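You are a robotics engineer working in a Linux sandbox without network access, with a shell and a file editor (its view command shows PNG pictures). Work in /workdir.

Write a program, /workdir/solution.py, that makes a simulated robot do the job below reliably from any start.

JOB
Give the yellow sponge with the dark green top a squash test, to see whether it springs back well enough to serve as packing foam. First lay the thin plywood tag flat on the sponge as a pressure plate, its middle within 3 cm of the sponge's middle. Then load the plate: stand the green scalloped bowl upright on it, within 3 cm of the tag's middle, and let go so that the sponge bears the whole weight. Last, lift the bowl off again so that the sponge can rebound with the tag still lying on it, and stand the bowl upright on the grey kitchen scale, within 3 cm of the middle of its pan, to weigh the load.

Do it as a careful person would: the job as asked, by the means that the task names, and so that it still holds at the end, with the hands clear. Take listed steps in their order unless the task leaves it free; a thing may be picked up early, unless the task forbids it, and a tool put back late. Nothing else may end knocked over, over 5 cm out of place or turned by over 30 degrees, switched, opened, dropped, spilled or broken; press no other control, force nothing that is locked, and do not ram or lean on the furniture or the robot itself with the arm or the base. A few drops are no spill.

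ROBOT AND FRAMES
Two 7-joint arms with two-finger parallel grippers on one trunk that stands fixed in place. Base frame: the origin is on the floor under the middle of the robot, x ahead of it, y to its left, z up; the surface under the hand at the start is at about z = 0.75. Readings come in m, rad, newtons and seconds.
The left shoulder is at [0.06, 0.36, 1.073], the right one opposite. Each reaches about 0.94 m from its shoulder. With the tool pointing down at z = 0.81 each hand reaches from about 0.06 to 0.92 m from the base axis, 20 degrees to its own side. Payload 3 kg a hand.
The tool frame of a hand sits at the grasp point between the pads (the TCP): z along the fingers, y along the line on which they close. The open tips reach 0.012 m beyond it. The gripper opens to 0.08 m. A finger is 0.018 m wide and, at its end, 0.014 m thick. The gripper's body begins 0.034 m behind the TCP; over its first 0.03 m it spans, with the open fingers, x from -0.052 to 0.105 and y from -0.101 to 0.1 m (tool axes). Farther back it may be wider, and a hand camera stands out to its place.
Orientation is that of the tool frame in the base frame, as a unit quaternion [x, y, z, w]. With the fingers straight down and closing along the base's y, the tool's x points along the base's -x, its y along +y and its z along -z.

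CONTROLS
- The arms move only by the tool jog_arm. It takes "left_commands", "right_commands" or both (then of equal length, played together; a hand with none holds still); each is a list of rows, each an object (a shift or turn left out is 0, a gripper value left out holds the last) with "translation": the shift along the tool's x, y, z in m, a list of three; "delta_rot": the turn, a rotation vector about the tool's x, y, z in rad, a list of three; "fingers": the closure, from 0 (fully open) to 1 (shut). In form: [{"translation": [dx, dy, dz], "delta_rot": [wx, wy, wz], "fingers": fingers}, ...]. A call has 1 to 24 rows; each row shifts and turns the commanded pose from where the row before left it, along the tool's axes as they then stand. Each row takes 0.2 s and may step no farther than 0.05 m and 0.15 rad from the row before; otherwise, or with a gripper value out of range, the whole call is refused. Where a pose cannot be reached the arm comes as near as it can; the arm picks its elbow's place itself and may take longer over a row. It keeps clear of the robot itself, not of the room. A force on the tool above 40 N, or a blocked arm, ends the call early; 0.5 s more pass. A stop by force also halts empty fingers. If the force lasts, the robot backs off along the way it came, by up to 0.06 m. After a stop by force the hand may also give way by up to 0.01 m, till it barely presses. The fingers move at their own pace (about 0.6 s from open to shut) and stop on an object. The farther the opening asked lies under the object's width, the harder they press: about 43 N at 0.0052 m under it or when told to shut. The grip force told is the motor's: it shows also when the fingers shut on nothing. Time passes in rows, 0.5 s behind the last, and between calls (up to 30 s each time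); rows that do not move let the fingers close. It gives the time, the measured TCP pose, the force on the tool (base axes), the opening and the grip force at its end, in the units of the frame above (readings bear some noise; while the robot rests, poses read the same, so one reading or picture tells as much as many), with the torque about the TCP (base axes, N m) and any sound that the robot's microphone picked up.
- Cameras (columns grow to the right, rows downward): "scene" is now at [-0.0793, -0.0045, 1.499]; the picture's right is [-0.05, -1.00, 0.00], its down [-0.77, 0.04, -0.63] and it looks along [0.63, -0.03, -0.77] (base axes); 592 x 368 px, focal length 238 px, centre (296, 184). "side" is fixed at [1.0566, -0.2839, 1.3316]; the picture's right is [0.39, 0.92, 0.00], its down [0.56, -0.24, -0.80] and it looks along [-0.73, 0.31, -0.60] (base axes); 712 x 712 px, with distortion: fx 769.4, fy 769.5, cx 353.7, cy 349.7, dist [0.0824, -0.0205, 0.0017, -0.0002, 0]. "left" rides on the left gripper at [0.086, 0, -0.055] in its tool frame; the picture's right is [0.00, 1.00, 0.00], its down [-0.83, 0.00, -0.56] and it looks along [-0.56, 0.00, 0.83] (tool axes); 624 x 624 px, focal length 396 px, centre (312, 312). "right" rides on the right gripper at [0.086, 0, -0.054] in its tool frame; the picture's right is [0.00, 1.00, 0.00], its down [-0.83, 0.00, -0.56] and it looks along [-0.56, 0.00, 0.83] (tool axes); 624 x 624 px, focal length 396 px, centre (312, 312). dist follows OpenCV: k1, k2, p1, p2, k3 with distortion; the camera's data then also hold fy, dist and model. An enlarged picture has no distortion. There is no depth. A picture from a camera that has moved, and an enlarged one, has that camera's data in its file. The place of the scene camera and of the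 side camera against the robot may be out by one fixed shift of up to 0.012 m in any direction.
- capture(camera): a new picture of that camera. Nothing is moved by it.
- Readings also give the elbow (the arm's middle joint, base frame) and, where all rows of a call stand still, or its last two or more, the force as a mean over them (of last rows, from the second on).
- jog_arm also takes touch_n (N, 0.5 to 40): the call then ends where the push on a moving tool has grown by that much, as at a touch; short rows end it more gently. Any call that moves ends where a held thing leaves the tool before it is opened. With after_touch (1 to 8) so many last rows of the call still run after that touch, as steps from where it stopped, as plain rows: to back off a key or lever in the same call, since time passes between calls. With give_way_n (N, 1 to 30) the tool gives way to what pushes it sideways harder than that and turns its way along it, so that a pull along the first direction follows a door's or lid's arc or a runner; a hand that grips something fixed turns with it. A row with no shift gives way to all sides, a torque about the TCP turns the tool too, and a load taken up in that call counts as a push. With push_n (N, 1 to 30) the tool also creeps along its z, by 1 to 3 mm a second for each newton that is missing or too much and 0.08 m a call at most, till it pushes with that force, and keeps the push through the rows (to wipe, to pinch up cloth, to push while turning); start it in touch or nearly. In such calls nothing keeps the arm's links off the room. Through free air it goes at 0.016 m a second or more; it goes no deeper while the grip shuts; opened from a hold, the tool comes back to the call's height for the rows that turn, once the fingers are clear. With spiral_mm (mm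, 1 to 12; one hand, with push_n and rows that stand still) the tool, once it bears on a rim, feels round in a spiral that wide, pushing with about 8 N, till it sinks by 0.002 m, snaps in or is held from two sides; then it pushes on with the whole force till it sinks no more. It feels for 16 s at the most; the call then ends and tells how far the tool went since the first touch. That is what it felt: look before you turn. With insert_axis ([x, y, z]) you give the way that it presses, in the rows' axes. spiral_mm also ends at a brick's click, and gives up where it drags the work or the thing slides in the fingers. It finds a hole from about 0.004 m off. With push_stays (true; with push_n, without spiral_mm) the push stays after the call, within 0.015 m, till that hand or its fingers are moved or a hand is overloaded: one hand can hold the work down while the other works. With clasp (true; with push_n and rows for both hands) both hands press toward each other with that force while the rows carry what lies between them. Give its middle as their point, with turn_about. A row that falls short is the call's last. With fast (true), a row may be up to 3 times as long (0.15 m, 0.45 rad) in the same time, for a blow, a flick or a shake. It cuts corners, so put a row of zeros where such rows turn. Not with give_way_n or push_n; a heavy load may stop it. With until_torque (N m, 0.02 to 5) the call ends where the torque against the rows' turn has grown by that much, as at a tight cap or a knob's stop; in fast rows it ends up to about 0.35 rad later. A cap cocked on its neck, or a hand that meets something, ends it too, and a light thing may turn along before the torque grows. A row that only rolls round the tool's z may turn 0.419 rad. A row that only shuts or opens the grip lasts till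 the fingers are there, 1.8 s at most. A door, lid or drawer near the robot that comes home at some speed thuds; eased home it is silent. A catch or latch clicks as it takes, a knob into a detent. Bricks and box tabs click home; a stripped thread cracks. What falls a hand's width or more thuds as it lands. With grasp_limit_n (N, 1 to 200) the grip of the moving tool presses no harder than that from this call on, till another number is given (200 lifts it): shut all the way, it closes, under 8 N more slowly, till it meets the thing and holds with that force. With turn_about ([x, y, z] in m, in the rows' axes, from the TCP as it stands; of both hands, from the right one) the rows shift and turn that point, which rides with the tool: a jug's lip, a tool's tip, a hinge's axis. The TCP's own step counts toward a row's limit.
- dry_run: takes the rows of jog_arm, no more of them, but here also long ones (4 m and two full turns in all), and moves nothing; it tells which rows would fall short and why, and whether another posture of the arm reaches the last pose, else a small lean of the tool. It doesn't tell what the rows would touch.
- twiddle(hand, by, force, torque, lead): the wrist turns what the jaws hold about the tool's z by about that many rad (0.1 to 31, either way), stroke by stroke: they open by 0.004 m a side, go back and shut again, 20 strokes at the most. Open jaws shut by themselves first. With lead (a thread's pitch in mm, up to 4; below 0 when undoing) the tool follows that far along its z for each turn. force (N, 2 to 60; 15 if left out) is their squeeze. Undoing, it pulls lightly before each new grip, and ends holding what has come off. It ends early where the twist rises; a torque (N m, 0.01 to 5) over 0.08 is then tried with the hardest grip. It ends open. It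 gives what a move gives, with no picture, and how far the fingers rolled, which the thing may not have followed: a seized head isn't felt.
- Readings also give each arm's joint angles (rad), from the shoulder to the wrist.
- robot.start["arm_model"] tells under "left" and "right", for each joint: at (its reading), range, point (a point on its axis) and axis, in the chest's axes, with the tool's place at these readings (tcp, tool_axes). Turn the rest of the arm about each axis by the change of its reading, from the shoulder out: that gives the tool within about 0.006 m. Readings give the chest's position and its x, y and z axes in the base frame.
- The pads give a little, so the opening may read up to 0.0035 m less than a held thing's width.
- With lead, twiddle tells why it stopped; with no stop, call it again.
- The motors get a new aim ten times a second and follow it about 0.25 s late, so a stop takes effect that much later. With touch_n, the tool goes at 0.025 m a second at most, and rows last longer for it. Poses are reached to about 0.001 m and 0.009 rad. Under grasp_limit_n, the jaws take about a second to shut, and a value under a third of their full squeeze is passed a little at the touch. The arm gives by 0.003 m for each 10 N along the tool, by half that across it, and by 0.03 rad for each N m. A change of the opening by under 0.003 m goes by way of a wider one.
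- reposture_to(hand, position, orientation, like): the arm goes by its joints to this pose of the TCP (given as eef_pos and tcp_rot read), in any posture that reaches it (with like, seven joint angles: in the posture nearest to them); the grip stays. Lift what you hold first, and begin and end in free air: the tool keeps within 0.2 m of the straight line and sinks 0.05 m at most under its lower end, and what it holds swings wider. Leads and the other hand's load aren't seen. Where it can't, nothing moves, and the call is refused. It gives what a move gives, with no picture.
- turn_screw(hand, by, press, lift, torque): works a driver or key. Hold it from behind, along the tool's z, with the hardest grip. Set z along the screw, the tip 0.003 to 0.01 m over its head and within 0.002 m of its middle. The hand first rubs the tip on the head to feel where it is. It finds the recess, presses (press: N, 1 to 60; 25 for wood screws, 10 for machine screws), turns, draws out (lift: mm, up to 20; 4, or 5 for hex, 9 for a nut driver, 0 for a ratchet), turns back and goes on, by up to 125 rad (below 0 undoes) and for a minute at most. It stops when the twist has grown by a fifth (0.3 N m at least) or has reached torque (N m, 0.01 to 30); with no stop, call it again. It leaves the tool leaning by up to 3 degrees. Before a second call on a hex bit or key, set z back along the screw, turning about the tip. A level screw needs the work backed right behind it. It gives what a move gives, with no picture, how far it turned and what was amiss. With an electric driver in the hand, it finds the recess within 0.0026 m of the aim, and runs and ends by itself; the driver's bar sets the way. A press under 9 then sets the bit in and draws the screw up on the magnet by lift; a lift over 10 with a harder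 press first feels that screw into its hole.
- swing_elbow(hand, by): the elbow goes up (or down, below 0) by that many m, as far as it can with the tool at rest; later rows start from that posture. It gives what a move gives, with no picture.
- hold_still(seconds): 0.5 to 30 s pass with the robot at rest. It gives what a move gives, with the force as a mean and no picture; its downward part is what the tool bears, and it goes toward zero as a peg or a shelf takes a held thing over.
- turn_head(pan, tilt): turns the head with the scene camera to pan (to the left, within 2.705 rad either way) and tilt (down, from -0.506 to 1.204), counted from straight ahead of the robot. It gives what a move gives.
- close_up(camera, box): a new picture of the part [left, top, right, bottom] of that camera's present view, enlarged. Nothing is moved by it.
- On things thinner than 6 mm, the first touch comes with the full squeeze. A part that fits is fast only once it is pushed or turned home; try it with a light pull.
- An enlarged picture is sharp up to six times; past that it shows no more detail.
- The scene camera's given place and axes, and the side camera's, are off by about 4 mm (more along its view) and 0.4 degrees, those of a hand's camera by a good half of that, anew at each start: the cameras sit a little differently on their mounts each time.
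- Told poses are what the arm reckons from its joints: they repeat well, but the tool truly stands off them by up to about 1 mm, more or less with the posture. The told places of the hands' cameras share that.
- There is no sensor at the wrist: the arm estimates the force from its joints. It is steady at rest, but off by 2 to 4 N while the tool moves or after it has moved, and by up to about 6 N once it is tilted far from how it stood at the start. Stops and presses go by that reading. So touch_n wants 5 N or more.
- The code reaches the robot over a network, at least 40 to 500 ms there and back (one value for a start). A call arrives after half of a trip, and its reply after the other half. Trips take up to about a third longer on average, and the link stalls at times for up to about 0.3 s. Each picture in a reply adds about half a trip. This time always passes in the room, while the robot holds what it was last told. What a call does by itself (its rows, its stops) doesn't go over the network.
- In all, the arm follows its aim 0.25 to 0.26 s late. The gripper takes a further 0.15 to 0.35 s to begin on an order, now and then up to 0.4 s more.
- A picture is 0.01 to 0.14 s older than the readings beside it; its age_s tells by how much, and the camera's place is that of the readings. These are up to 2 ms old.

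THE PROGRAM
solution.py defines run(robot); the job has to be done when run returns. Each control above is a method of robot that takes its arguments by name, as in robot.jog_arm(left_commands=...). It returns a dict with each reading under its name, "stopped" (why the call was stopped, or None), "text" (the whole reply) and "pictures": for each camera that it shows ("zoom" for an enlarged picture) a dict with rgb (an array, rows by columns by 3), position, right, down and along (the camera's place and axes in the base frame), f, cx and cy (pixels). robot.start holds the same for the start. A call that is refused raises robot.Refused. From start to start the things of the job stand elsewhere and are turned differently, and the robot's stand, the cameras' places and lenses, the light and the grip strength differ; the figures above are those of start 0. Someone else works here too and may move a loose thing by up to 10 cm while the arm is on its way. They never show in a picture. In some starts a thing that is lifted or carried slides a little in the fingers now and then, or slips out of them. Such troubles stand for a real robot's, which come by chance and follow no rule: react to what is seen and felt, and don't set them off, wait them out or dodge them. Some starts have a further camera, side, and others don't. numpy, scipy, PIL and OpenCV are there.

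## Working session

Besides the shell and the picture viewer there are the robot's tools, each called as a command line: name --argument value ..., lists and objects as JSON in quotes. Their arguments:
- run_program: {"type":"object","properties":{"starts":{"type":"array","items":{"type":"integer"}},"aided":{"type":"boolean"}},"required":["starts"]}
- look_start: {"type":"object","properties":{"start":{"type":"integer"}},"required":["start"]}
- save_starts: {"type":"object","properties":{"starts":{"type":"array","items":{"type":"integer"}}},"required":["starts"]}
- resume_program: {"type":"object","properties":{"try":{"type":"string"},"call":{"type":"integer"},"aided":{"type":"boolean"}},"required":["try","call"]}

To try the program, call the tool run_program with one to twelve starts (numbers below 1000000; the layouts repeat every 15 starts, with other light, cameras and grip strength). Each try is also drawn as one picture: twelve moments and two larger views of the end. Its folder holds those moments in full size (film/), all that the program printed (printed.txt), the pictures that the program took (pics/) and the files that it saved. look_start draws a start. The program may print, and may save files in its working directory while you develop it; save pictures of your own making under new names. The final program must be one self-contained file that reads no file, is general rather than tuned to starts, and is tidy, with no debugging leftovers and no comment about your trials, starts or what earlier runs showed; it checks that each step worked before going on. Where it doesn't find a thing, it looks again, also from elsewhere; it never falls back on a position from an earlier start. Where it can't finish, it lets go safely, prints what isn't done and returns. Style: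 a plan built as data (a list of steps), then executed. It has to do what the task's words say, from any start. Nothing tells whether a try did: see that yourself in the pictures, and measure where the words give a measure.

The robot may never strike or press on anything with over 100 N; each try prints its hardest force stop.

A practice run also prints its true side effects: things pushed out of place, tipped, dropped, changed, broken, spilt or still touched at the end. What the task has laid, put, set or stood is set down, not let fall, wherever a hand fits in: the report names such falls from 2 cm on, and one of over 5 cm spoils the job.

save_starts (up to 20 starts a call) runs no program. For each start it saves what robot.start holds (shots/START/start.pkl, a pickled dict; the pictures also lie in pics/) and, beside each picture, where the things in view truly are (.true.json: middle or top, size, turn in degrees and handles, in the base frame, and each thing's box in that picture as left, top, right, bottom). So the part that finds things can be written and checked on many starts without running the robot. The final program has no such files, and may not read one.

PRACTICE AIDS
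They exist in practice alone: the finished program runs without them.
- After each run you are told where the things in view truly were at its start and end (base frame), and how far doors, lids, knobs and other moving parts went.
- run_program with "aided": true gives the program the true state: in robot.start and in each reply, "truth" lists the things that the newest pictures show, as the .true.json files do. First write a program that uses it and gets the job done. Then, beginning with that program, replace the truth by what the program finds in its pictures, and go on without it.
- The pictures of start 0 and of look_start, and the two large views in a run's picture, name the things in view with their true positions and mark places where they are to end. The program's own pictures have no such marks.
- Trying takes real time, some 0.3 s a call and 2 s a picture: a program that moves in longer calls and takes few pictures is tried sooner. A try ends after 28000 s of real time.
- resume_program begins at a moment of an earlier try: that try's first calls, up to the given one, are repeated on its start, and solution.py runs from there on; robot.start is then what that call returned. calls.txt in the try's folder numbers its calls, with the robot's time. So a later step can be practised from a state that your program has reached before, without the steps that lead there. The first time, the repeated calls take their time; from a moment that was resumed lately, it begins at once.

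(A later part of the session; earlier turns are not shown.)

run_program --starts '[20,21,22,23]'

```text
start 20: the program ran to its end; ended at 188 s after 108 calls; force stops 0; side effects: none; picture: runs/018_start20/film.png
truly, at the start (base frame, m): plywood gift tag middle [0.632, 0.14, 0.751], turned 90.0 degrees; sponge middle [0.46, 0.126, 0.766]; green scalloped bowl middle [0.624, 0.273, 0.775], turned -96.0 degrees; kitchen scale pan top [0.618, -0.1, 0.768], turned -90.0 degrees; pink bead strand middle [0.573, 0.382, 0.759]; beaded wire bangle middle [0.43, 0.29, 0.753], turned 90.0 degrees; jewellery box lid middle [0.405, 0.46, 0.806], turned to -0.0 degrees (shut 0.0, open 100.0); ash gem box middle [0.661, 0.46, 0.769], turned 91.0 degrees; walnut jewellery box middle [0.405, 0.46, 0.775], turned 90.0 degrees; blue bead strand middle [0.581, 0.527, 0.76]; glue remover spray trigger middle [0.344, -0.28, 0.93], turned to -0.0 degrees (shut 0.0, open 20.0); kitchen scale tare button middle [0.514, -0.155, 0.769], slid to -0.0 (shut 0.0, open 0.002); kitchen scale middle [0.6, -0.1, 0.759], turned -90.0 degrees; rose pearl strand middle [0.813, 0.297, 0.759]; white silk thread middle [0.819, 0.303, 0.76]; small rose pearl middle [0.819, 0.308, 0.759], turned -5.0 degrees
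truly, at the end (base frame, m): plywood gift tag middle [0.461, 0.128, 0.784], turned 65.0 degrees; sponge middle [0.46, 0.126, 0.766]; green scalloped bowl middle [0.616, -0.098, 0.793], turned -46.0 degrees; kitchen scale pan top [0.618, -0.1, 0.768], turned -90.0 degrees; toggles drawer middle [0.389, -0.399, 0.884], slid to 0.0 (shut 0.0, open 0.11); steel hoops drawer middle [0.389, -0.506, 0.884], slid to 0.0 (shut 0.0, open 0.11); glue remover spray trigger middle [0.344, -0.28, 0.93], turned to -0.0 degrees (shut 0.0, open 20.0); star charms drawer middle [0.389, -0.614, 0.884], slid to 0.0 (shut 0.0, open 0.11); jewellery box lid middle [0.405, 0.46, 0.806], turned to -0.0 degrees (shut 0.0, open 100.0); findings chest middle [0.385, -0.56, 0.837], turned 90.0 degrees; glue remover spray middle [0.37, -0.265, 0.862], turned 30.0 degrees; walnut jewellery box middle [0.405, 0.46, 0.775], turned 90.0 degrees; repairs drawer middle [0.389, -0.399, 0.772], slid to 0.0 (shut 0.0, open 0.11); tags drawer middle [0.389, -0.506, 0.772], slid to 0.0 (shut 0.0, open 0.11); measuring jug middle [0.65, -0.34, 0.822], turned -70.0 degrees; pink bead strand middle [0.573, 0.382, 0.759]
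truly, parts that move: jewellery box lid turns from 0 (shut) to 100 (open) degrees: -0 at the start, -0 to -0 on the way, -0 at the end; glue remover spray trigger turns from 0 (shut) to 20 (open) degrees: -0 at the start, -0 to -0 on the way, -0 at the end; kitchen scale tare button slides from 0 (shut) to 2 (open) mm: -0 at the start, -0 to -0 on the way, -0 at the end; wood beads drawer slides from 0 (shut) to 110 (open) mm: 0 at the start, 0 to 0 on the way, 0 at the end; repairs drawer slides from 0 (shut) to 110 (open) mm: 0 at the start, 0 to 0 on the way, 0 at the end; tags drawer slides from 0 (shut) to 110 (open) mm: 0 at the start, 0 to 0 on the way, 0 at the end; toggles drawer slides from 0 (shut) to 110 (open) mm: 0 at the start, 0 to 0 on the way, 0 at the end; steel hoops drawer slides from 0 (shut) to 110 (open) mm: 0 at the start, 0 to 0 on the way, 0 at the end
done: find the four things
setback: the tag slipped out of the fingers
done: lay the tag on the sponge
done: stand the bowl on the tag
done: let the sponge bear the bowl
setback: the bowl slipped out of the fingers
done: stand the bowl on the scale
done: see that the tag still lies on the sponge
done: take the hands clear

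start 21: the program ran to its end; ended at 92 s after 68 calls; force stops 0; side effects: none; picture: runs/018_start21/film.png
truly, at the start (base frame, m): plywood gift tag middle [0.495, -0.009, 0.751], turned 90.0 degrees; sponge middle [0.359, -0.106, 0.766]; green scalloped bowl middle [0.606, 0.15, 0.775], turned -117.0 degrees; kitchen scale pan top [0.568, -0.2, 0.768], turned -90.0 degrees; pink bead strand middle [0.523, 0.282, 0.759]; measuring jug middle [0.6, -0.44, 0.822], turned -70.0 degrees; glue remover spray trigger middle [0.294, -0.38, 0.93], turned to -0.0 degrees (shut 0.0, open 20.0); kitchen scale tare button middle [0.464, -0.255, 0.769], slid to -0.0 (shut 0.0, open 0.002); beaded wire bangle middle [0.38, 0.19, 0.753], turned 90.0 degrees; jewellery box lid middle [0.355, 0.36, 0.806], turned to -0.0 degrees (shut 0.0, open 100.0); kitchen scale middle [0.55, -0.2, 0.759], turned -90.0 degrees; glue remover spray middle [0.32, -0.365, 0.862], turned 30.0 degrees; ash gem box middle [0.611, 0.36, 0.769], turned 91.0 degrees; walnut jewellery box middle [0.355, 0.36, 0.775], turned 90.0 degrees; blue bead strand middle [0.531, 0.427, 0.76]; green bead strand middle [0.696, -0.232, 0.758]
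truly, at the end (base frame, m): plywood gift tag middle [0.359, -0.108, 0.784], turned 137.0 degrees; sponge middle [0.359, -0.106, 0.766]; green scalloped bowl middle [0.569, -0.201, 0.793], turned -121.0 degrees; kitchen scale pan top [0.568, -0.2, 0.768], turned -90.0 degrees; glue remover spray trigger middle [0.294, -0.38, 0.93], turned to -0.0 degrees (shut 0.0, open 20.0); toggles drawer middle [0.339, -0.499, 0.884], slid to 0.0 (shut 0.0, open 0.11); steel hoops drawer middle [0.339, -0.606, 0.884], slid to 0.0 (shut 0.0, open 0.11); wood beads drawer middle [0.339, -0.499, 0.828], slid to 0.0 (shut 0.0, open 0.11); glue remover spray middle [0.32, -0.365, 0.862], turned 30.0 degrees; measuring jug middle [0.6, -0.44, 0.822], turned -70.0 degrees; jewellery box lid middle [0.355, 0.36, 0.806], turned to -0.0 degrees (shut 0.0, open 100.0); brass wire drawer middle [0.339, -0.606, 0.828], slid to 0.0 (shut 0.0, open 0.11); blue bead strand middle [0.531, 0.427, 0.76]; repairs drawer middle [0.339, -0.499, 0.772], slid to 0.0 (shut 0.0, open 0.11); walnut jewellery box middle [0.355, 0.36, 0.775], turned 90.0 degrees; findings chest middle [0.335, -0.66, 0.837], turned 90.0 degrees
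truly, parts that move: glue remover spray trigger turns from 0 (shut) to 20 (open) degrees: -0 at the start, -0 to -0 on the way, -0 at the end; kitchen scale tare button slides from 0 (shut) to 2 (open) mm: -0 at the start, -0 to -0 on the way, -0 at the end; jewellery box lid turns from 0 (shut) to 100 (open) degrees: -0 at the start, -0 to -0 on the way, -0 at the end; wood beads drawer slides from 0 (shut) to 110 (open) mm: 0 at the start, 0 to 0 on the way, 0 at the end; repairs drawer slides from 0 (shut) to 110 (open) mm: 0 at the start, 0 to 0 on the way, 0 at the end; tags drawer slides from 0 (shut) to 110 (open) mm: 0 at the start, 0 to 0 on the way, 0 at the end; brass wire drawer slides from 0 (shut) to 110 (open) mm: 0 at the start, 0 to 0 on the way, 0 at the end; toggles drawer slides from 0 (shut) to 110 (open) mm: 0 at the start, 0 to 0 on the way, 0 at the end
done: find the four things
done: lay the tag on the sponge
done: stand the bowl on the tag
done: let the sponge bear the bowl
done: stand the bowl on the scale
done: see that the tag still lies on the sponge
done: take the hands clear

start 22: the program ran to its end; ended at 82 s after 65 calls; force stops 0; side effects: none; picture: runs/018_start22/film.png
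truly, at the start (base frame, m): plywood gift tag middle [0.37, -0.05, 0.751], turned 90.0 degrees; sponge middle [0.57, 0.091, 0.766]; green scalloped bowl middle [0.665, 0.268, 0.775], turned -108.0 degrees; kitchen scale pan top [0.618, -0.1, 0.768], turned -90.0 degrees; measuring jug middle [0.65, -0.34, 0.822], turned -70.0 degrees; jewellery box lid middle [0.405, 0.46, 0.806], turned to -0.0 degrees (shut 0.0, open 100.0); pink bead strand middle [0.573, 0.382, 0.759]; glue remover spray trigger middle [0.344, -0.28, 0.93], turned to -0.0 degrees (shut 0.0, open 20.0); kitchen scale tare button middle [0.514, -0.155, 0.769], slid to -0.0 (shut 0.0, open 0.002); kitchen scale middle [0.6, -0.1, 0.759], turned -90.0 degrees; green bead strand middle [0.746, -0.132, 0.758]; beaded wire bangle middle [0.43, 0.29, 0.753], turned 90.0 degrees; green bead strand middle [0.757, -0.149, 0.756]; glue remover spray middle [0.37, -0.265, 0.862], turned 30.0 degrees; toggles drawer middle [0.389, -0.399, 0.884], slid to 0.0 (shut 0.0, open 0.11); walnut jewellery box middle [0.405, 0.46, 0.775], turned 90.0 degrees
truly, at the end (base frame, m): plywood gift tag middle [0.57, 0.094, 0.784], turned 138.0 degrees; sponge middle [0.57, 0.091, 0.766]; green scalloped bowl middle [0.62, -0.099, 0.793], turned -111.0 degrees; kitchen scale pan top [0.618, -0.1, 0.768], turned -90.0 degrees; toggles drawer middle [0.389, -0.399, 0.884], slid to 0.0 (shut 0.0, open 0.11); steel hoops drawer middle [0.389, -0.506, 0.884], slid to 0.0 (shut 0.0, open 0.11); glue remover spray trigger middle [0.344, -0.28, 0.93], turned to -0.0 degrees (shut 0.0, open 20.0); star charms drawer middle [0.389, -0.614, 0.884], slid to 0.0 (shut 0.0, open 0.11); wood beads drawer middle [0.389, -0.399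, 0.828], slid to 0.0 (shut 0.0, open 0.11); brass wire drawer middle [0.389, -0.506, 0.828], slid to 0.0 (shut 0.0, open 0.11); findings chest middle [0.385, -0.56, 0.837], turned 90.0 degrees; jewellery box lid middle [0.405, 0.46, 0.806], turned to -0.0 degrees (shut 0.0, open 100.0); glue remover spray middle [0.37, -0.265, 0.862], turned 30.0 degrees; waxed cord drawer middle [0.389, -0.614, 0.828], slid to 0.0 (shut 0.0, open 0.11); repairs drawer middle [0.389, -0.399, 0.772], slid to 0.0 (shut 0.0, open 0.11); walnut jewellery box middle [0.405, 0.46, 0.775], turned 90.0 degrees
truly, parts that move: jewellery box lid turns from 0 (shut) to 100 (open) degrees: -0 at the start, -0 to -0 on the way, -0 at the end; glue remover spray trigger turns from 0 (shut) to 20 (open) degrees: -0 at the start, -0 to -0 on the way, -0 at the end; kitchen scale tare button slides from 0 (shut) to 2 (open) mm: -0 at the start, -0 to -0 on the way, -0 at the end; toggles drawer slides from 0 (shut) to 110 (open) mm: 0 at the start, 0 to 0 on the way, 0 at the end; cleaner lid turns from 0 (shut) to 102 (open) degrees: -0 at the start, -0 to -0 on the way, -0 at the end; wood beads drawer slides from 0 (shut) to 110 (open) mm: 0 at the start, 0 to 0 on the way, 0 at the end; brass wire drawer slides from 0 (shut) to 110 (open) mm: 0 at the start, 0 to 0 on the way, 0 at the end; waxed cord drawer slides from 0 (shut) to 110 (open) mm: 0 at the start, 0 to 0 on the way, 0 at the end
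done: find the four things
done: lay the tag on the sponge
done: stand the bowl on the tag
done: let the sponge bear the bowl
done: stand the bowl on the scale
done: see that the tag still lies on the sponge
done: take the hands clear

start 23: the program ran to its end; ended at 94 s after 66 calls; force stops 0; side effects: none; picture: runs/018_start23/film.png
truly, at the start (base frame, m): plywood gift tag middle [0.502, -0.053, 0.751], turned 90.0 degrees; sponge middle [0.298, -0.229, 0.766]; green scalloped bowl middle [0.574, 0.123, 0.775], turned -121.0 degrees; kitchen scale pan top [0.568, -0.2, 0.768], turned -90.0 degrees; measuring jug middle [0.6, -0.44, 0.822], turned -70.0 degrees; glue remover spray trigger middle [0.293, -0.38, 0.93], turned to -0.0 degrees (shut 0.0, open 20.0); kitchen scale tare button middle [0.464, -0.255, 0.769], slid to -0.0 (shut 0.0, open 0.002); kitchen scale middle [0.55, -0.2, 0.759], turned -90.0 degrees; glue remover spray middle [0.32, -0.365, 0.862], turned 30.0 degrees; toggles drawer middle [0.339, -0.499, 0.884], slid to 0.0 (shut 0.0, open 0.11); green bead strand middle [0.696, -0.233, 0.758]; green bead strand middle [0.707, -0.249, 0.756]; pink bead strand middle [0.523, 0.282, 0.759]; beaded wire bangle middle [0.38, 0.19, 0.753], turned 90.0 degrees; wood beads drawer middle [0.339, -0.499, 0.828], slid to 0.0 (shut 0.0, open 0.11); peach bead strand middle [0.706, -0.152, 0.759]
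truly, at the end (base frame, m): plywood gift tag middle [0.297, -0.23, 0.784], turned 129.0 degrees; sponge middle [0.298, -0.229, 0.766]; green scalloped bowl middle [0.568, -0.2, 0.793], turned 150.0 degrees; kitchen scale pan top [0.568, -0.2, 0.768], turned -90.0 degrees; glue remover spray trigger middle [0.293, -0.38, 0.93], turned to -0.0 degrees (shut 0.0, open 20.0); toggles drawer middle [0.339, -0.499, 0.884], slid to 0.0 (shut 0.0, open 0.11); steel hoops drawer middle [0.339, -0.606, 0.884], slid to 0.0 (shut 0.0, open 0.11); wood beads drawer middle [0.339, -0.499, 0.828], slid to 0.0 (shut 0.0, open 0.11); glue remover spray middle [0.32, -0.365, 0.862], turned 30.0 degrees; measuring jug middle [0.6, -0.44, 0.822], turned -70.0 degrees; jewellery box lid middle [0.355, 0.36, 0.806], turned to -0.0 degrees (shut 0.0, open 100.0); brass wire drawer middle [0.339, -0.606, 0.828], slid to 0.0 (shut 0.0, open 0.11); blue bead strand middle [0.531, 0.427, 0.76]; repairs drawer middle [0.339, -0.499, 0.772], slid to 0.0 (shut 0.0, open 0.11); walnut jewellery box middle [0.355, 0.36, 0.775], turned 90.0 degrees; findings chest middle [0.335, -0.66, 0.837], turned 90.0 degrees
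truly, parts that move: glue remover spray trigger turns from 0 (shut) to 20 (open) degrees: -0 at the start, -0 to -0 on the way, -0 at the end; kitchen scale tare button slides from 0 (shut) to 2 (open) mm: -0 at the start, -0 to -0 on the way, -0 at the end; toggles drawer slides from 0 (shut) to 110 (open) mm: 0 at the start, 0 to 0 on the way, 0 at the end; wood beads drawer slides from 0 (shut) to 110 (open) mm: 0 at the start, 0 to 0 on the way, 0 at the end; jewellery box lid turns from 0 (shut) to 100 (open) degrees: -0 at the start, -0 to -0 on the way, -0 at the end; repairs drawer slides from 0 (shut) to 110 (open) mm: 0 at the start, 0 to 0 on the way, 0 at the end; tweezer arm turns from 0 (shut) to 8 (open) degrees: -0 at the start, -0 to -0 on the way, -0 at the end; star charms drawer slides from 0 (shut) to 110 (open) mm: 0 at the start, 0 to 0 on the way, 0 at the end
done: find the four things
done: lay the tag on the sponge
done: stand the bowl on the tag
done: let the sponge bear the bowl
done: stand the bowl on the scale
done: see that the tag still lies on the sponge
done: take the hands clear
```

```bash
cd /workdir && ls && cmp core.py solution.py && wc -l solution.py && cat solution.py | sed -n 1,420p
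```

```text
__pycache__
build.sh
core.py
cs.py
cs2.py
cs3.py
data.py
dev_solution.py
devlib.py
drop_solution.py
dropn.txt
drops.json
ev.py
lg.sh
mont.py
pics
rect_view.py
reg.py
rough.py
runs
shots
slides.py
solution.py
src
src_v1
src_v2
start0
summ.py
t3.py
t4.py
t5.py
t6.py
tl.py
tv.py
v
v1.py
v2.py
vl.py
vz.py
wrap.py
1175 solution.py
"""Squash test of a sponge: tag on the sponge, bowl on the tag, then bowl on the scale.

Things are found in pictures by colour and then fitted by their outlines. The head camera
gives the overview, the hand camera the exact places. The plan at the end of this file is
a list of steps, each with a check of its result.
"""
from collections import Counter
from dataclasses import dataclass, replace
from itertools import product
from typing import Callable

import cv2
import numpy as np
from scipy.spatial.transform import Rotation

TABLE = 0.75
WORK_AREA = ((0.16, 0.92), (-0.50, 0.56))
CELL = 0.004
UP = np.array([0.0, 0.0, 1.0])


# ---------------------------------------------------------------- shapes of the things

def slab(length, width, corner, bottom, top):
    """Edge points of a plate with rounded corners."""
    angles = np.radians([quarter * 90 + part for quarter in range(4) for part in (1, 30, 60, 89)])
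    rays = np.stack([np.cos(angles), np.sin(angles)], 1)
    ring = np.sign(rays) * (np.array([length, width]) / 2 - corner) + corner * rays
    return np.vstack([np.c_[ring, np.full(len(ring), z)] for z in (bottom, top)])


def turned(profile):
    """Surface points of a round body, given as pairs of radius and height."""
    angles = np.linspace(0, 2 * np.pi, 36, endpoint=False)
    return np.array([[r * np.cos(a), r * np.sin(a), z] for r, z in profile for a in angles])


@dataclass(frozen=True, eq=False)
class Model:
    """A thing's shape. Its origin is the middle of its underside, and x runs along its length.

    `face` is the part that is looked for in the picture layer `layer`, or by its edges alone.
    `tilts` are turns about its x and y to try where no level pose fits.
    """
    name: str
    body: np.ndarray
    face: np.ndarray
    layer: str | None
    hidden_by: tuple = ()
    slack: float = 0.002
    round: bool = False
    tilts: tuple = ()

    @property
    def height(self):
        return self.face[:, 2].max()


TAG = Model("tag", slab(0.085, 0.048, 0, 0, 0.003), slab(0.085, 0.048, 0, 0.0005, 0.003),
            "wood", hidden_by=("glaze",), tilts=((0.8, 0), (-0.8, 0), (0, 0.55), (0, -0.55)))
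SPONGE = Model("sponge", slab(0.093, 0.064, 0.007, 0, 0.032), slab(0.093, 0.064, 0.007, 0.025, 0.032),
               "scourer", hidden_by=("wood", "glaze"))
BOWL = Model("bowl", turned([(0.015, 0), (0.036, 0.014), (0.045, 0.03), (0.049, 0.05)]),
             turned([(0.0447, 0.0495)]), "hollow", slack=0.004, round=True,
             tilts=((0.5, 0), (-0.5, 0), (0, 0.5), (0, -0.5)))
SCALE = Model("scale", slab(0.22, 0.17, 0.018, 0, 0.018), slab(0.218, 0.168, 0.018, 0.016, 0.018),
              None, hidden_by=("glaze", "scourer"), slack=0.004)
DISPLAY = Model("display", *[slab(0.024, 0.060, 0, 0.0179, 0.018)] * 2, "display")
DISPLAY_TO_MIDDLE = 0.086
MIDDLE_TO_PAN = 0.018


@dataclass(frozen=True, eq=False)
class Pose:
    """A frame in the base frame."""
    at: np.ndarray
    axes: np.ndarray

    @staticmethod
    def level(x, y, z, yaw=0.0):
        return Pose(np.array([x, y, z], float), Rotation.from_euler("z", yaw).as_matrix())

    @property
    def yaw(self):
        return np.arctan2(self.axes[1, 0], self.axes[0, 0])

    @property
    def tilt(self):
        return np.arccos(np.clip(self.axes[2, 2], -1, 1))

    @property
    def leans(self):
        return self.tilt > 0.17

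    def levelled(self):
        return Pose.level(*self.at, self.yaw)

    def place(self, points):
        return self.at + np.asarray(points) @ self.axes.T

    def nudged(self, change):
        return Pose(self.at + change[:3], Rotation.from_rotvec(change[3:]).as_matrix() @ self.axes)


def apart(a, b):
    """Level distance between two points."""
    return float(np.hypot(a[0] - b[0], a[1] - b[1]))


def ramp(value, low, high):
    return np.clip((value - low) / (high - low), 0, 1)


def without_specks(layer):
    filled = cv2.morphologyEx(layer, cv2.MORPH_CLOSE, np.ones((3, 3), np.uint8))
    return cv2.morphologyEx(filled, cv2.MORPH_OPEN, np.ones((5, 5), np.uint8))


GRID = np.stack(np.meshgrid(*(np.arange(*span, CELL) for span in WORK_AREA), indexing="ij"), -1)


def grid_at(height):
    return np.dstack([GRID, np.full(GRID.shape[:2], height)])


def cells_of(points):
    cells = np.round((points[..., :2] - GRID[0, 0]) / CELL).astype(np.int32)
    return np.clip(cells, 0, np.array(GRID.shape[:2], np.int32) - 1)


# ---------------------------------------------------------------- pictures

@dataclass
class Match:
    """A fitted pose, the share of its outline in view, and the share of that on an edge.

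    `hold` is small where the edges found all run one way and so leave the pose open.
    """
    pose: Pose
    in_view: float = 0.0
    support: float = 0.0
    hold: float = 0.0

    @property
    def good(self):
        return (self.in_view >= 0.22 and self.hold >= 0.05
                and self.support >= (0.7 if self.pose.tilt < 0.3 else 0.85))

    @property
    def clear(self):
        return self.support > 0.85 and self.in_view > 0.55

    @property
    def merit(self):
        return self.support + 0.4 * self.in_view - 0.2 * self.pose.tilt


class View:
    """A picture, split into layers that tell how much each pixel looks like each material."""

    def __init__(self, picture):
        self.eye = np.array(picture["position"])
        self.axes = np.array([picture[key] for key in ("right", "down", "along")])
        self.focal = picture["f"]
        self.centre = np.array([picture["cx"], picture["cy"]])
        self.boxes = {}
        colour = cv2.GaussianBlur(picture["rgb"].astype(np.float32), (0, 0), 0.9)
        red, green, blue = cv2.split(self.against_table(colour))
        greenness, yellowness, light = green - red, green - blue, (red + green + blue) / 3
        glare = ramp(np.minimum(colour[..., 0], colour[..., 1]), 240, 248)
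        warmth = (yellowness - greenness) * (1 + ramp(light, 0.05, 0.3))
        wood = (ramp(warmth, 0.04, 0.13) * ramp(yellowness, 0.62, 0.5)
                * np.maximum(ramp(greenness, 0.03, -0.01), glare) * ramp(light, -0.75, -0.5))
        glaze = np.maximum(ramp(greenness, 0.04, 0.10) * ramp(light, -0.05, -0.25), ramp(light, -1.3, -1.7))
        scourer = ramp(greenness, 0.2, 0.35) * ramp(yellowness, 0.23, 0.32)
        self.layers = {
            "wood": without_specks(wood),
            "scourer": scourer,
            "glaze": without_specks(glaze * ramp(yellowness, 0.35, 0.27)),
            "hollow": without_specks(np.maximum(ramp(greenness, 0.16, 0.3), ramp(light, -1.1, -1.5))
                                     * ramp(yellowness - 0.5 * greenness, 0.11, 0.06)),
            "display": (ramp(greenness + yellowness, 0.05, 0.12) * ramp(greenness, 0.0, 0.04)
                        * ramp(light, -1.1, -0.7)),
            "colour": colour,
            "light": light,
            "tint": np.hypot(greenness, yellowness) * (1 - glare),
            "seen": np.ones_like(light),
        }

    @staticmethod
    def against_table(colour):
        """Logarithms of the colours, with the highlights spread out and the pale table as zero."""
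        value = np.minimum(colour, 252.5) / 255
        value = np.minimum(value, 0.8) + 0.2 * np.arctanh(ramp(value, 0.8, 1.0))
        logs = np.log(value + 0.015)
        some = logs[::6, ::6].reshape(-1, 3)
        some = some[some.mean(1) >= np.percentile(some.mean(1), 35)]
        plain = (np.ptp(some, axis=1) < 0.3) & (some.max(1) < 0.05)
        pale = some[plain] if plain.sum() > 50 else some
        white = np.median(pale - pale.mean(1, keepdims=True), 0) + np.percentile(pale.mean(1), 70)
        return (logs - white).astype(np.float32)

    def pixels(self, points):
        local = (points - self.eye) @ self.axes.T
        return self.centre + self.focal * local[..., :2] / np.maximum(local[..., 2:], 1e-3)

    def read(self, layer, pixels):
        layer = self.layers[layer] if isinstance(layer, str) else layer
        return cv2.remap(layer, pixels.astype(np.float32), None, cv2.INTER_LINEAR)

    def shows(self, point):
        return self.read("seen", self.pixels(point)[None, None])[0, 0] > 0.5

    def hide(self, points, margin):
        """Marks what lies behind the body with these corner points as not seen."""
        hull = cv2.convexHull(np.clip(self.pixels(points), -5000, 5000).astype(np.int32))
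        cv2.fillConvexPoly(self.layers["seen"], hull, 0)
        cv2.polylines(self.layers["seen"], [hull], True, 0, 2 * margin)

    def hide_fingers(self, tool, gap):
        for side in (-1, 1):
            corners = [(x, side * (gap / 2 + y), z) for x in (-0.012, 0.010)
                       for y, z in ((-0.001, 0.012), (0.016, 0.012), (-0.001, -0.02),
                                    (0.003, -0.04), (0.05, -0.035))]
            self.hide(tool.place(corners), 5)

    def covered(self, model, pixels):
        """How far something else keeps these pixels from showing the thing."""
        return np.max([1 - self.read("seen", pixels)]
                      + [self.read(layer, pixels) for layer in model.hidden_by], 0)

    def behind_boxes(self, model, points):
        """Which of the thing's points lie well behind the other box-shaped things."""
        behind = np.zeros(len(points), bool)
        for other, pose in self.boxes.items():
            rays, eye = (points - self.eye) @ pose.axes + 1e-9, (self.eye - pose.at) @ pose.axes
            faces = np.stack([(corner - eye) / rays for corner in (other.body.min(0), other.body.max(0))])
            enters, leaves = faces.min(0).max(1), faces.max(0).min(1)
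            behind |= (other is not model) & (enters < leaves) & ((1 - enters) * np.linalg.norm(rays, axis=1) > 0.012)
        return behind

    def scan(self, model, base, region, count=3):
        """The likeliest level poses at this height: its colour inside the outline, none around."""
        pixels = self.pixels(grid_at(base + model.height))
        own = self.read(model.layer, pixels) * self.read("seen", pixels)
        other = np.clip(1 - own - self.covered(model, pixels), 0, 1)
        half = int(np.abs(model.face).max() * 1.3 / CELL) + 5
        turns = [0.0] if model.round else np.radians(np.arange(0, 180, 15))
        scores = []
        for yaw in turns:
            corners = Pose.level(0, 0, 0, yaw).place(model.face)[:, 1::-1] / CELL + half
            inside = np.zeros((2 * half + 1,) * 2, np.float32)
            cv2.fillConvexPoly(inside, cv2.convexHull((corners * 16).astype(np.int32)), 1, shift=4)
            ring = cv2.dilate(inside, np.ones((7, 7), np.uint8)) - inside
            scores.append(cv2.filter2D(own, -1, inside / inside.sum() - ring / ring.sum())
                          - cv2.filter2D(other, -1, 0.5 * inside / inside.sum()))
        best, turn = np.where(region, np.max(scores, 0), -1), np.argmax(scores, 0)
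        poses = []
        for _ in range(count):
            cell = np.unravel_index(best.argmax(), best.shape)
            if best[cell] < -0.2:
                break
            poses.append(Pose.level(*GRID[cell], base, turns[turn[cell]]))
            best[np.linalg.norm(GRID - GRID[cell], axis=2) < 0.04] = -1
        return poses

    def outline(self, model, pose, count=80):
        """Evenly spread points of the model's outline, and their outward normals in the picture."""
        order = cv2.convexHull(self.pixels(pose.place(model.face)).astype(np.float32),
                               returnPoints=False)[:, 0]
        loop = model.face[np.r_[order, order[0]]]
        way = np.r_[0, np.cumsum(np.linalg.norm(np.diff(loop, axis=0), axis=1))]
        stops = (np.arange(count) + 0.5) / count * way[-1]
        side = np.searchsorted(way, stops) - 1
        along = np.diff(self.pixels(pose.place(loop)), axis=0)[side]
        normals = along[:, ::-1] * [1, -1] / (np.linalg.norm(along, axis=1, keepdims=True) + 1e-9)
        return np.stack([np.interp(stops, way, part) for part in loop.T], 1), normals

    def edges(self, model, pixels, normals, reach, step):
        """For each outline point: the offset of its edge, whether it has one, whether it shows."""
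        half = round(reach / step)
        offsets = np.arange(-half - 5, half + 6) * step
        lines = pixels[:, None] + normals[:, None] * offsets[:, None]
        colours, seen = self.read("colour", lines), self.read("seen", lines) > 0.99
        covered = self.covered(model, lines) > 0.5
        contrast = np.linalg.norm(colours[:, 6:-4] - colours[:, 4:-6], axis=2)
        if model.layer:
            own = self.read(model.layer, lines)
            border = np.maximum(own[:, :-10], own[:, 2:-8]) - np.minimum(own[:, 8:-2], own[:, 10:])
            strength = ramp(border, 0.1, 0.6) * contrast / (contrast + 8)
        else:
            gradual = np.linalg.norm(colours[:, 10:] - colours[:, :-10], axis=2) / 5
            strength = ramp(contrast - gradual, 2, 14) * np.linspace(1, 0.45, contrast.shape[1])
        strength *= seen[:, :-10] & seen[:, 10:] & ~covered[:, 9:-1]
        offsets = offsets[5:-5]
        peak = np.argmax(strength * (1 - 0.3 * np.abs(offsets) / reach), 1)
        near = (contrast ** 2 + 1e-3) * (np.abs(offsets - offsets[peak, None]) < 2.5 * step)
        found = strength[np.arange(len(peak)), peak] > 0.25
        return near @ offsets / near.sum(1), found, seen[:, half] & ~covered[:, half + 9]

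    def fit(self, model, pose, reach=0.014):
        """Draws the model's outline onto the edges in the picture, from a pose within reach."""
        if (pose.at - self.eye) @ self.axes[2] < 0.05:
            return Match(pose)
        scale = self.focal / np.linalg.norm(pose.at - self.eye)
        step, slack = max(0.8, 0.0004 * scale), max(1.5, model.slack * scale)
        free = [0, 1, 2, 3, 4, 5] if model.tilts else [0, 1, 2, 5]
        moves = np.diag([1, 1, 1, 25, 25, 25])[free] * 1e-3
        for span in np.geomspace(reach * scale, 2 * slack, 5).tolist() + [2 * slack]:
            points, normals = self.outline(model, pose)
            pixels = self.pixels(pose.place(points))
            offsets, found, shows = self.edges(model, pixels, normals, span, step)
            found, shows = (found, shows) & ~self.behind_boxes(model, pose.place(points))
            slopes = np.stack([((self.pixels(pose.nudged(move).place(points)) - pixels) * normals).sum(1)
                               for move in moves], 1)
            change = np.zeros(len(moves))
            for width in (span, span / 2, span / 4, span / 4):
                weighted = slopes.T * found / (1 + ((offsets - slopes @ change) / width) ** 2) ** 2
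                change = np.linalg.solve(weighted @ slopes + 0.2 * (scale / 1000) ** 2 * np.eye(len(moves)),
                                         weighted @ offsets)
            pose = pose.nudged(change @ moves)
        on_edge = found & (np.abs(offsets - slopes @ change) < slack)
        shows |= on_edge
        hold = np.linalg.eigvalsh(normals[on_edge].T @ normals[on_edge] / len(normals))[0]
        return Match(pose, shows.mean(), on_edge.sum() / max(shows.sum(), 1), hold)

    def settle(self, model, pose, base):
        """The level pose at this height that looks the same as the fitted one, but for its size."""
        ray = pose.place([0, 0, model.height]) - self.eye
        x, y, _ = self.eye + ray * (base + model.height - self.eye[2]) / ray[2]
        return Pose.level(x, y, base, pose.yaw)

    def prop(self, model, pose, base):
        """The leaning pose, moved along the line of sight till its lowest point is at this height."""
        ray = pose.at - self.eye
        return replace(pose, at=pose.at + ray * (base - pose.place(model.body)[:, 2].min()) / ray[2])

    def starts(self, model, base, region):
        if model is not SCALE:
            return self.scan(model, base, region)
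        poses = []
        for display in self.scan(DISPLAY, base, True, 4):
            display = self.settle(DISPLAY, self.fit(DISPLAY, display, reach=0.006).pose, base)
            for yaw in display.yaw + np.radians([-5, 0, 5, 175, 180, 185]):
                facing = Pose.level(*display.at, yaw)
                poses.append(replace(facing, at=facing.place([DISPLAY_TO_MIDDLE, 0, 0])))
        return poses

    def find(self, model, bases, region, guess=None, scan=True):
        """Good fits at about these heights and in the region, a mask of the table's cells; the best first.

        Fitting begins at the guess, and goes on to level and then leaning poses till one is clear.
        """
        def fits(starts):
            play = 0.08 * (self.eye[2] - TABLE)
            return [match for match in (self.fit(model, start) for start in starts)
                    if match.good and min(bases) - play < match.pose.at[2] < max(bases) + play
                    and region[tuple(cells_of(match.pose.at))]]

        def settled():
            return not scan or any(match.clear for match in matches)

        guesses = [guess] if guess else []
        matches = fits(guesses)
        if not settled():
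            starts = [start for base in bases for start in self.starts(model, base, region)]
            matches += fits(starts)
            if not settled():
                matches += fits(start.nudged(np.r_[0, 0, 0, start.axes[:, :2] @ tilt])
                                for start in guesses + starts for tilt in model.tilts)
        return sorted(matches, key=lambda match: -match.merit)

# ---------------------------------------------------------------- room for the hand

TALL = 0.26
LEVELS = np.arange(0, 0.11, 0.004)


def disc(size):
    return cv2.getStructuringElement(cv2.MORPH_ELLIPSE, (size, size))


def clutter_heights(view, places):
    """For each cell of the table, how high something other than the job's things may stand there.

    One picture tells no heights, so all that is bulky counts as tall, and all that is thin as flat.
    Cells in front of the table's edge get a negative height.
    """
    light, tint = view.layers["light"], view.layers["tint"]
    sharp = np.abs(light - cv2.GaussianBlur(light, (0, 0), 1.5)) > 0.035
    beside_edge = cv2.dilate(sharp.astype(np.uint8), disc(15)) > 0
    busy = (sharp | (tint > 0.2) | (beside_edge & (light < -0.42))).astype(np.uint8)
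    busy = cv2.morphologyEx(busy, cv2.MORPH_CLOSE, disc(5))
    bare = cv2.morphologyEx(1 - busy, cv2.MORPH_OPEN, disc(11)).astype(np.float32)
    for model, pose in places.items():
        hull = cv2.convexHull(view.pixels(pose.place(model.body)).astype(np.int32))
        cv2.fillConvexPoly(bare, hull, 1)
        cv2.polylines(bare, [hull], True, 1, 15)
    taken = (view.read(bare, view.pixels(grid_at(TABLE))) < 0.5).astype(np.uint8)
    pale = view.read("light", view.pixels(grid_at(TABLE))) > -0.3
    front_edge = np.argmax((pale & (taken == 0)).mean(1) > 0.3)
    taken[:front_edge + 3] = 0
    bulky = cv2.dilate(cv2.morphologyEx(taken, cv2.MORPH_OPEN, disc(9)), disc(3))
    heights = np.maximum(bulky * TALL, cv2.morphologyEx(taken, cv2.MORPH_OPEN, disc(3)) * 0.01)
    heights[:front_edge + 3] = -TABLE
    return heights


class Room:
    """The free space over the table, between the clutter and the given things."""

    def __init__(self, clutter, places):
        self.table = clutter >= 0
        heights = np.maximum(clutter, 0).astype(np.float32)
        for model, pose in places.items():
            body = pose.place(model.body)
            patch = np.zeros_like(heights)
            cv2.fillConvexPoly(patch, cv2.convexHull(cells_of(body)[:, ::-1].copy()),
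                               body[:, 2].max() - TABLE)
            heights = np.maximum(heights, patch)
```

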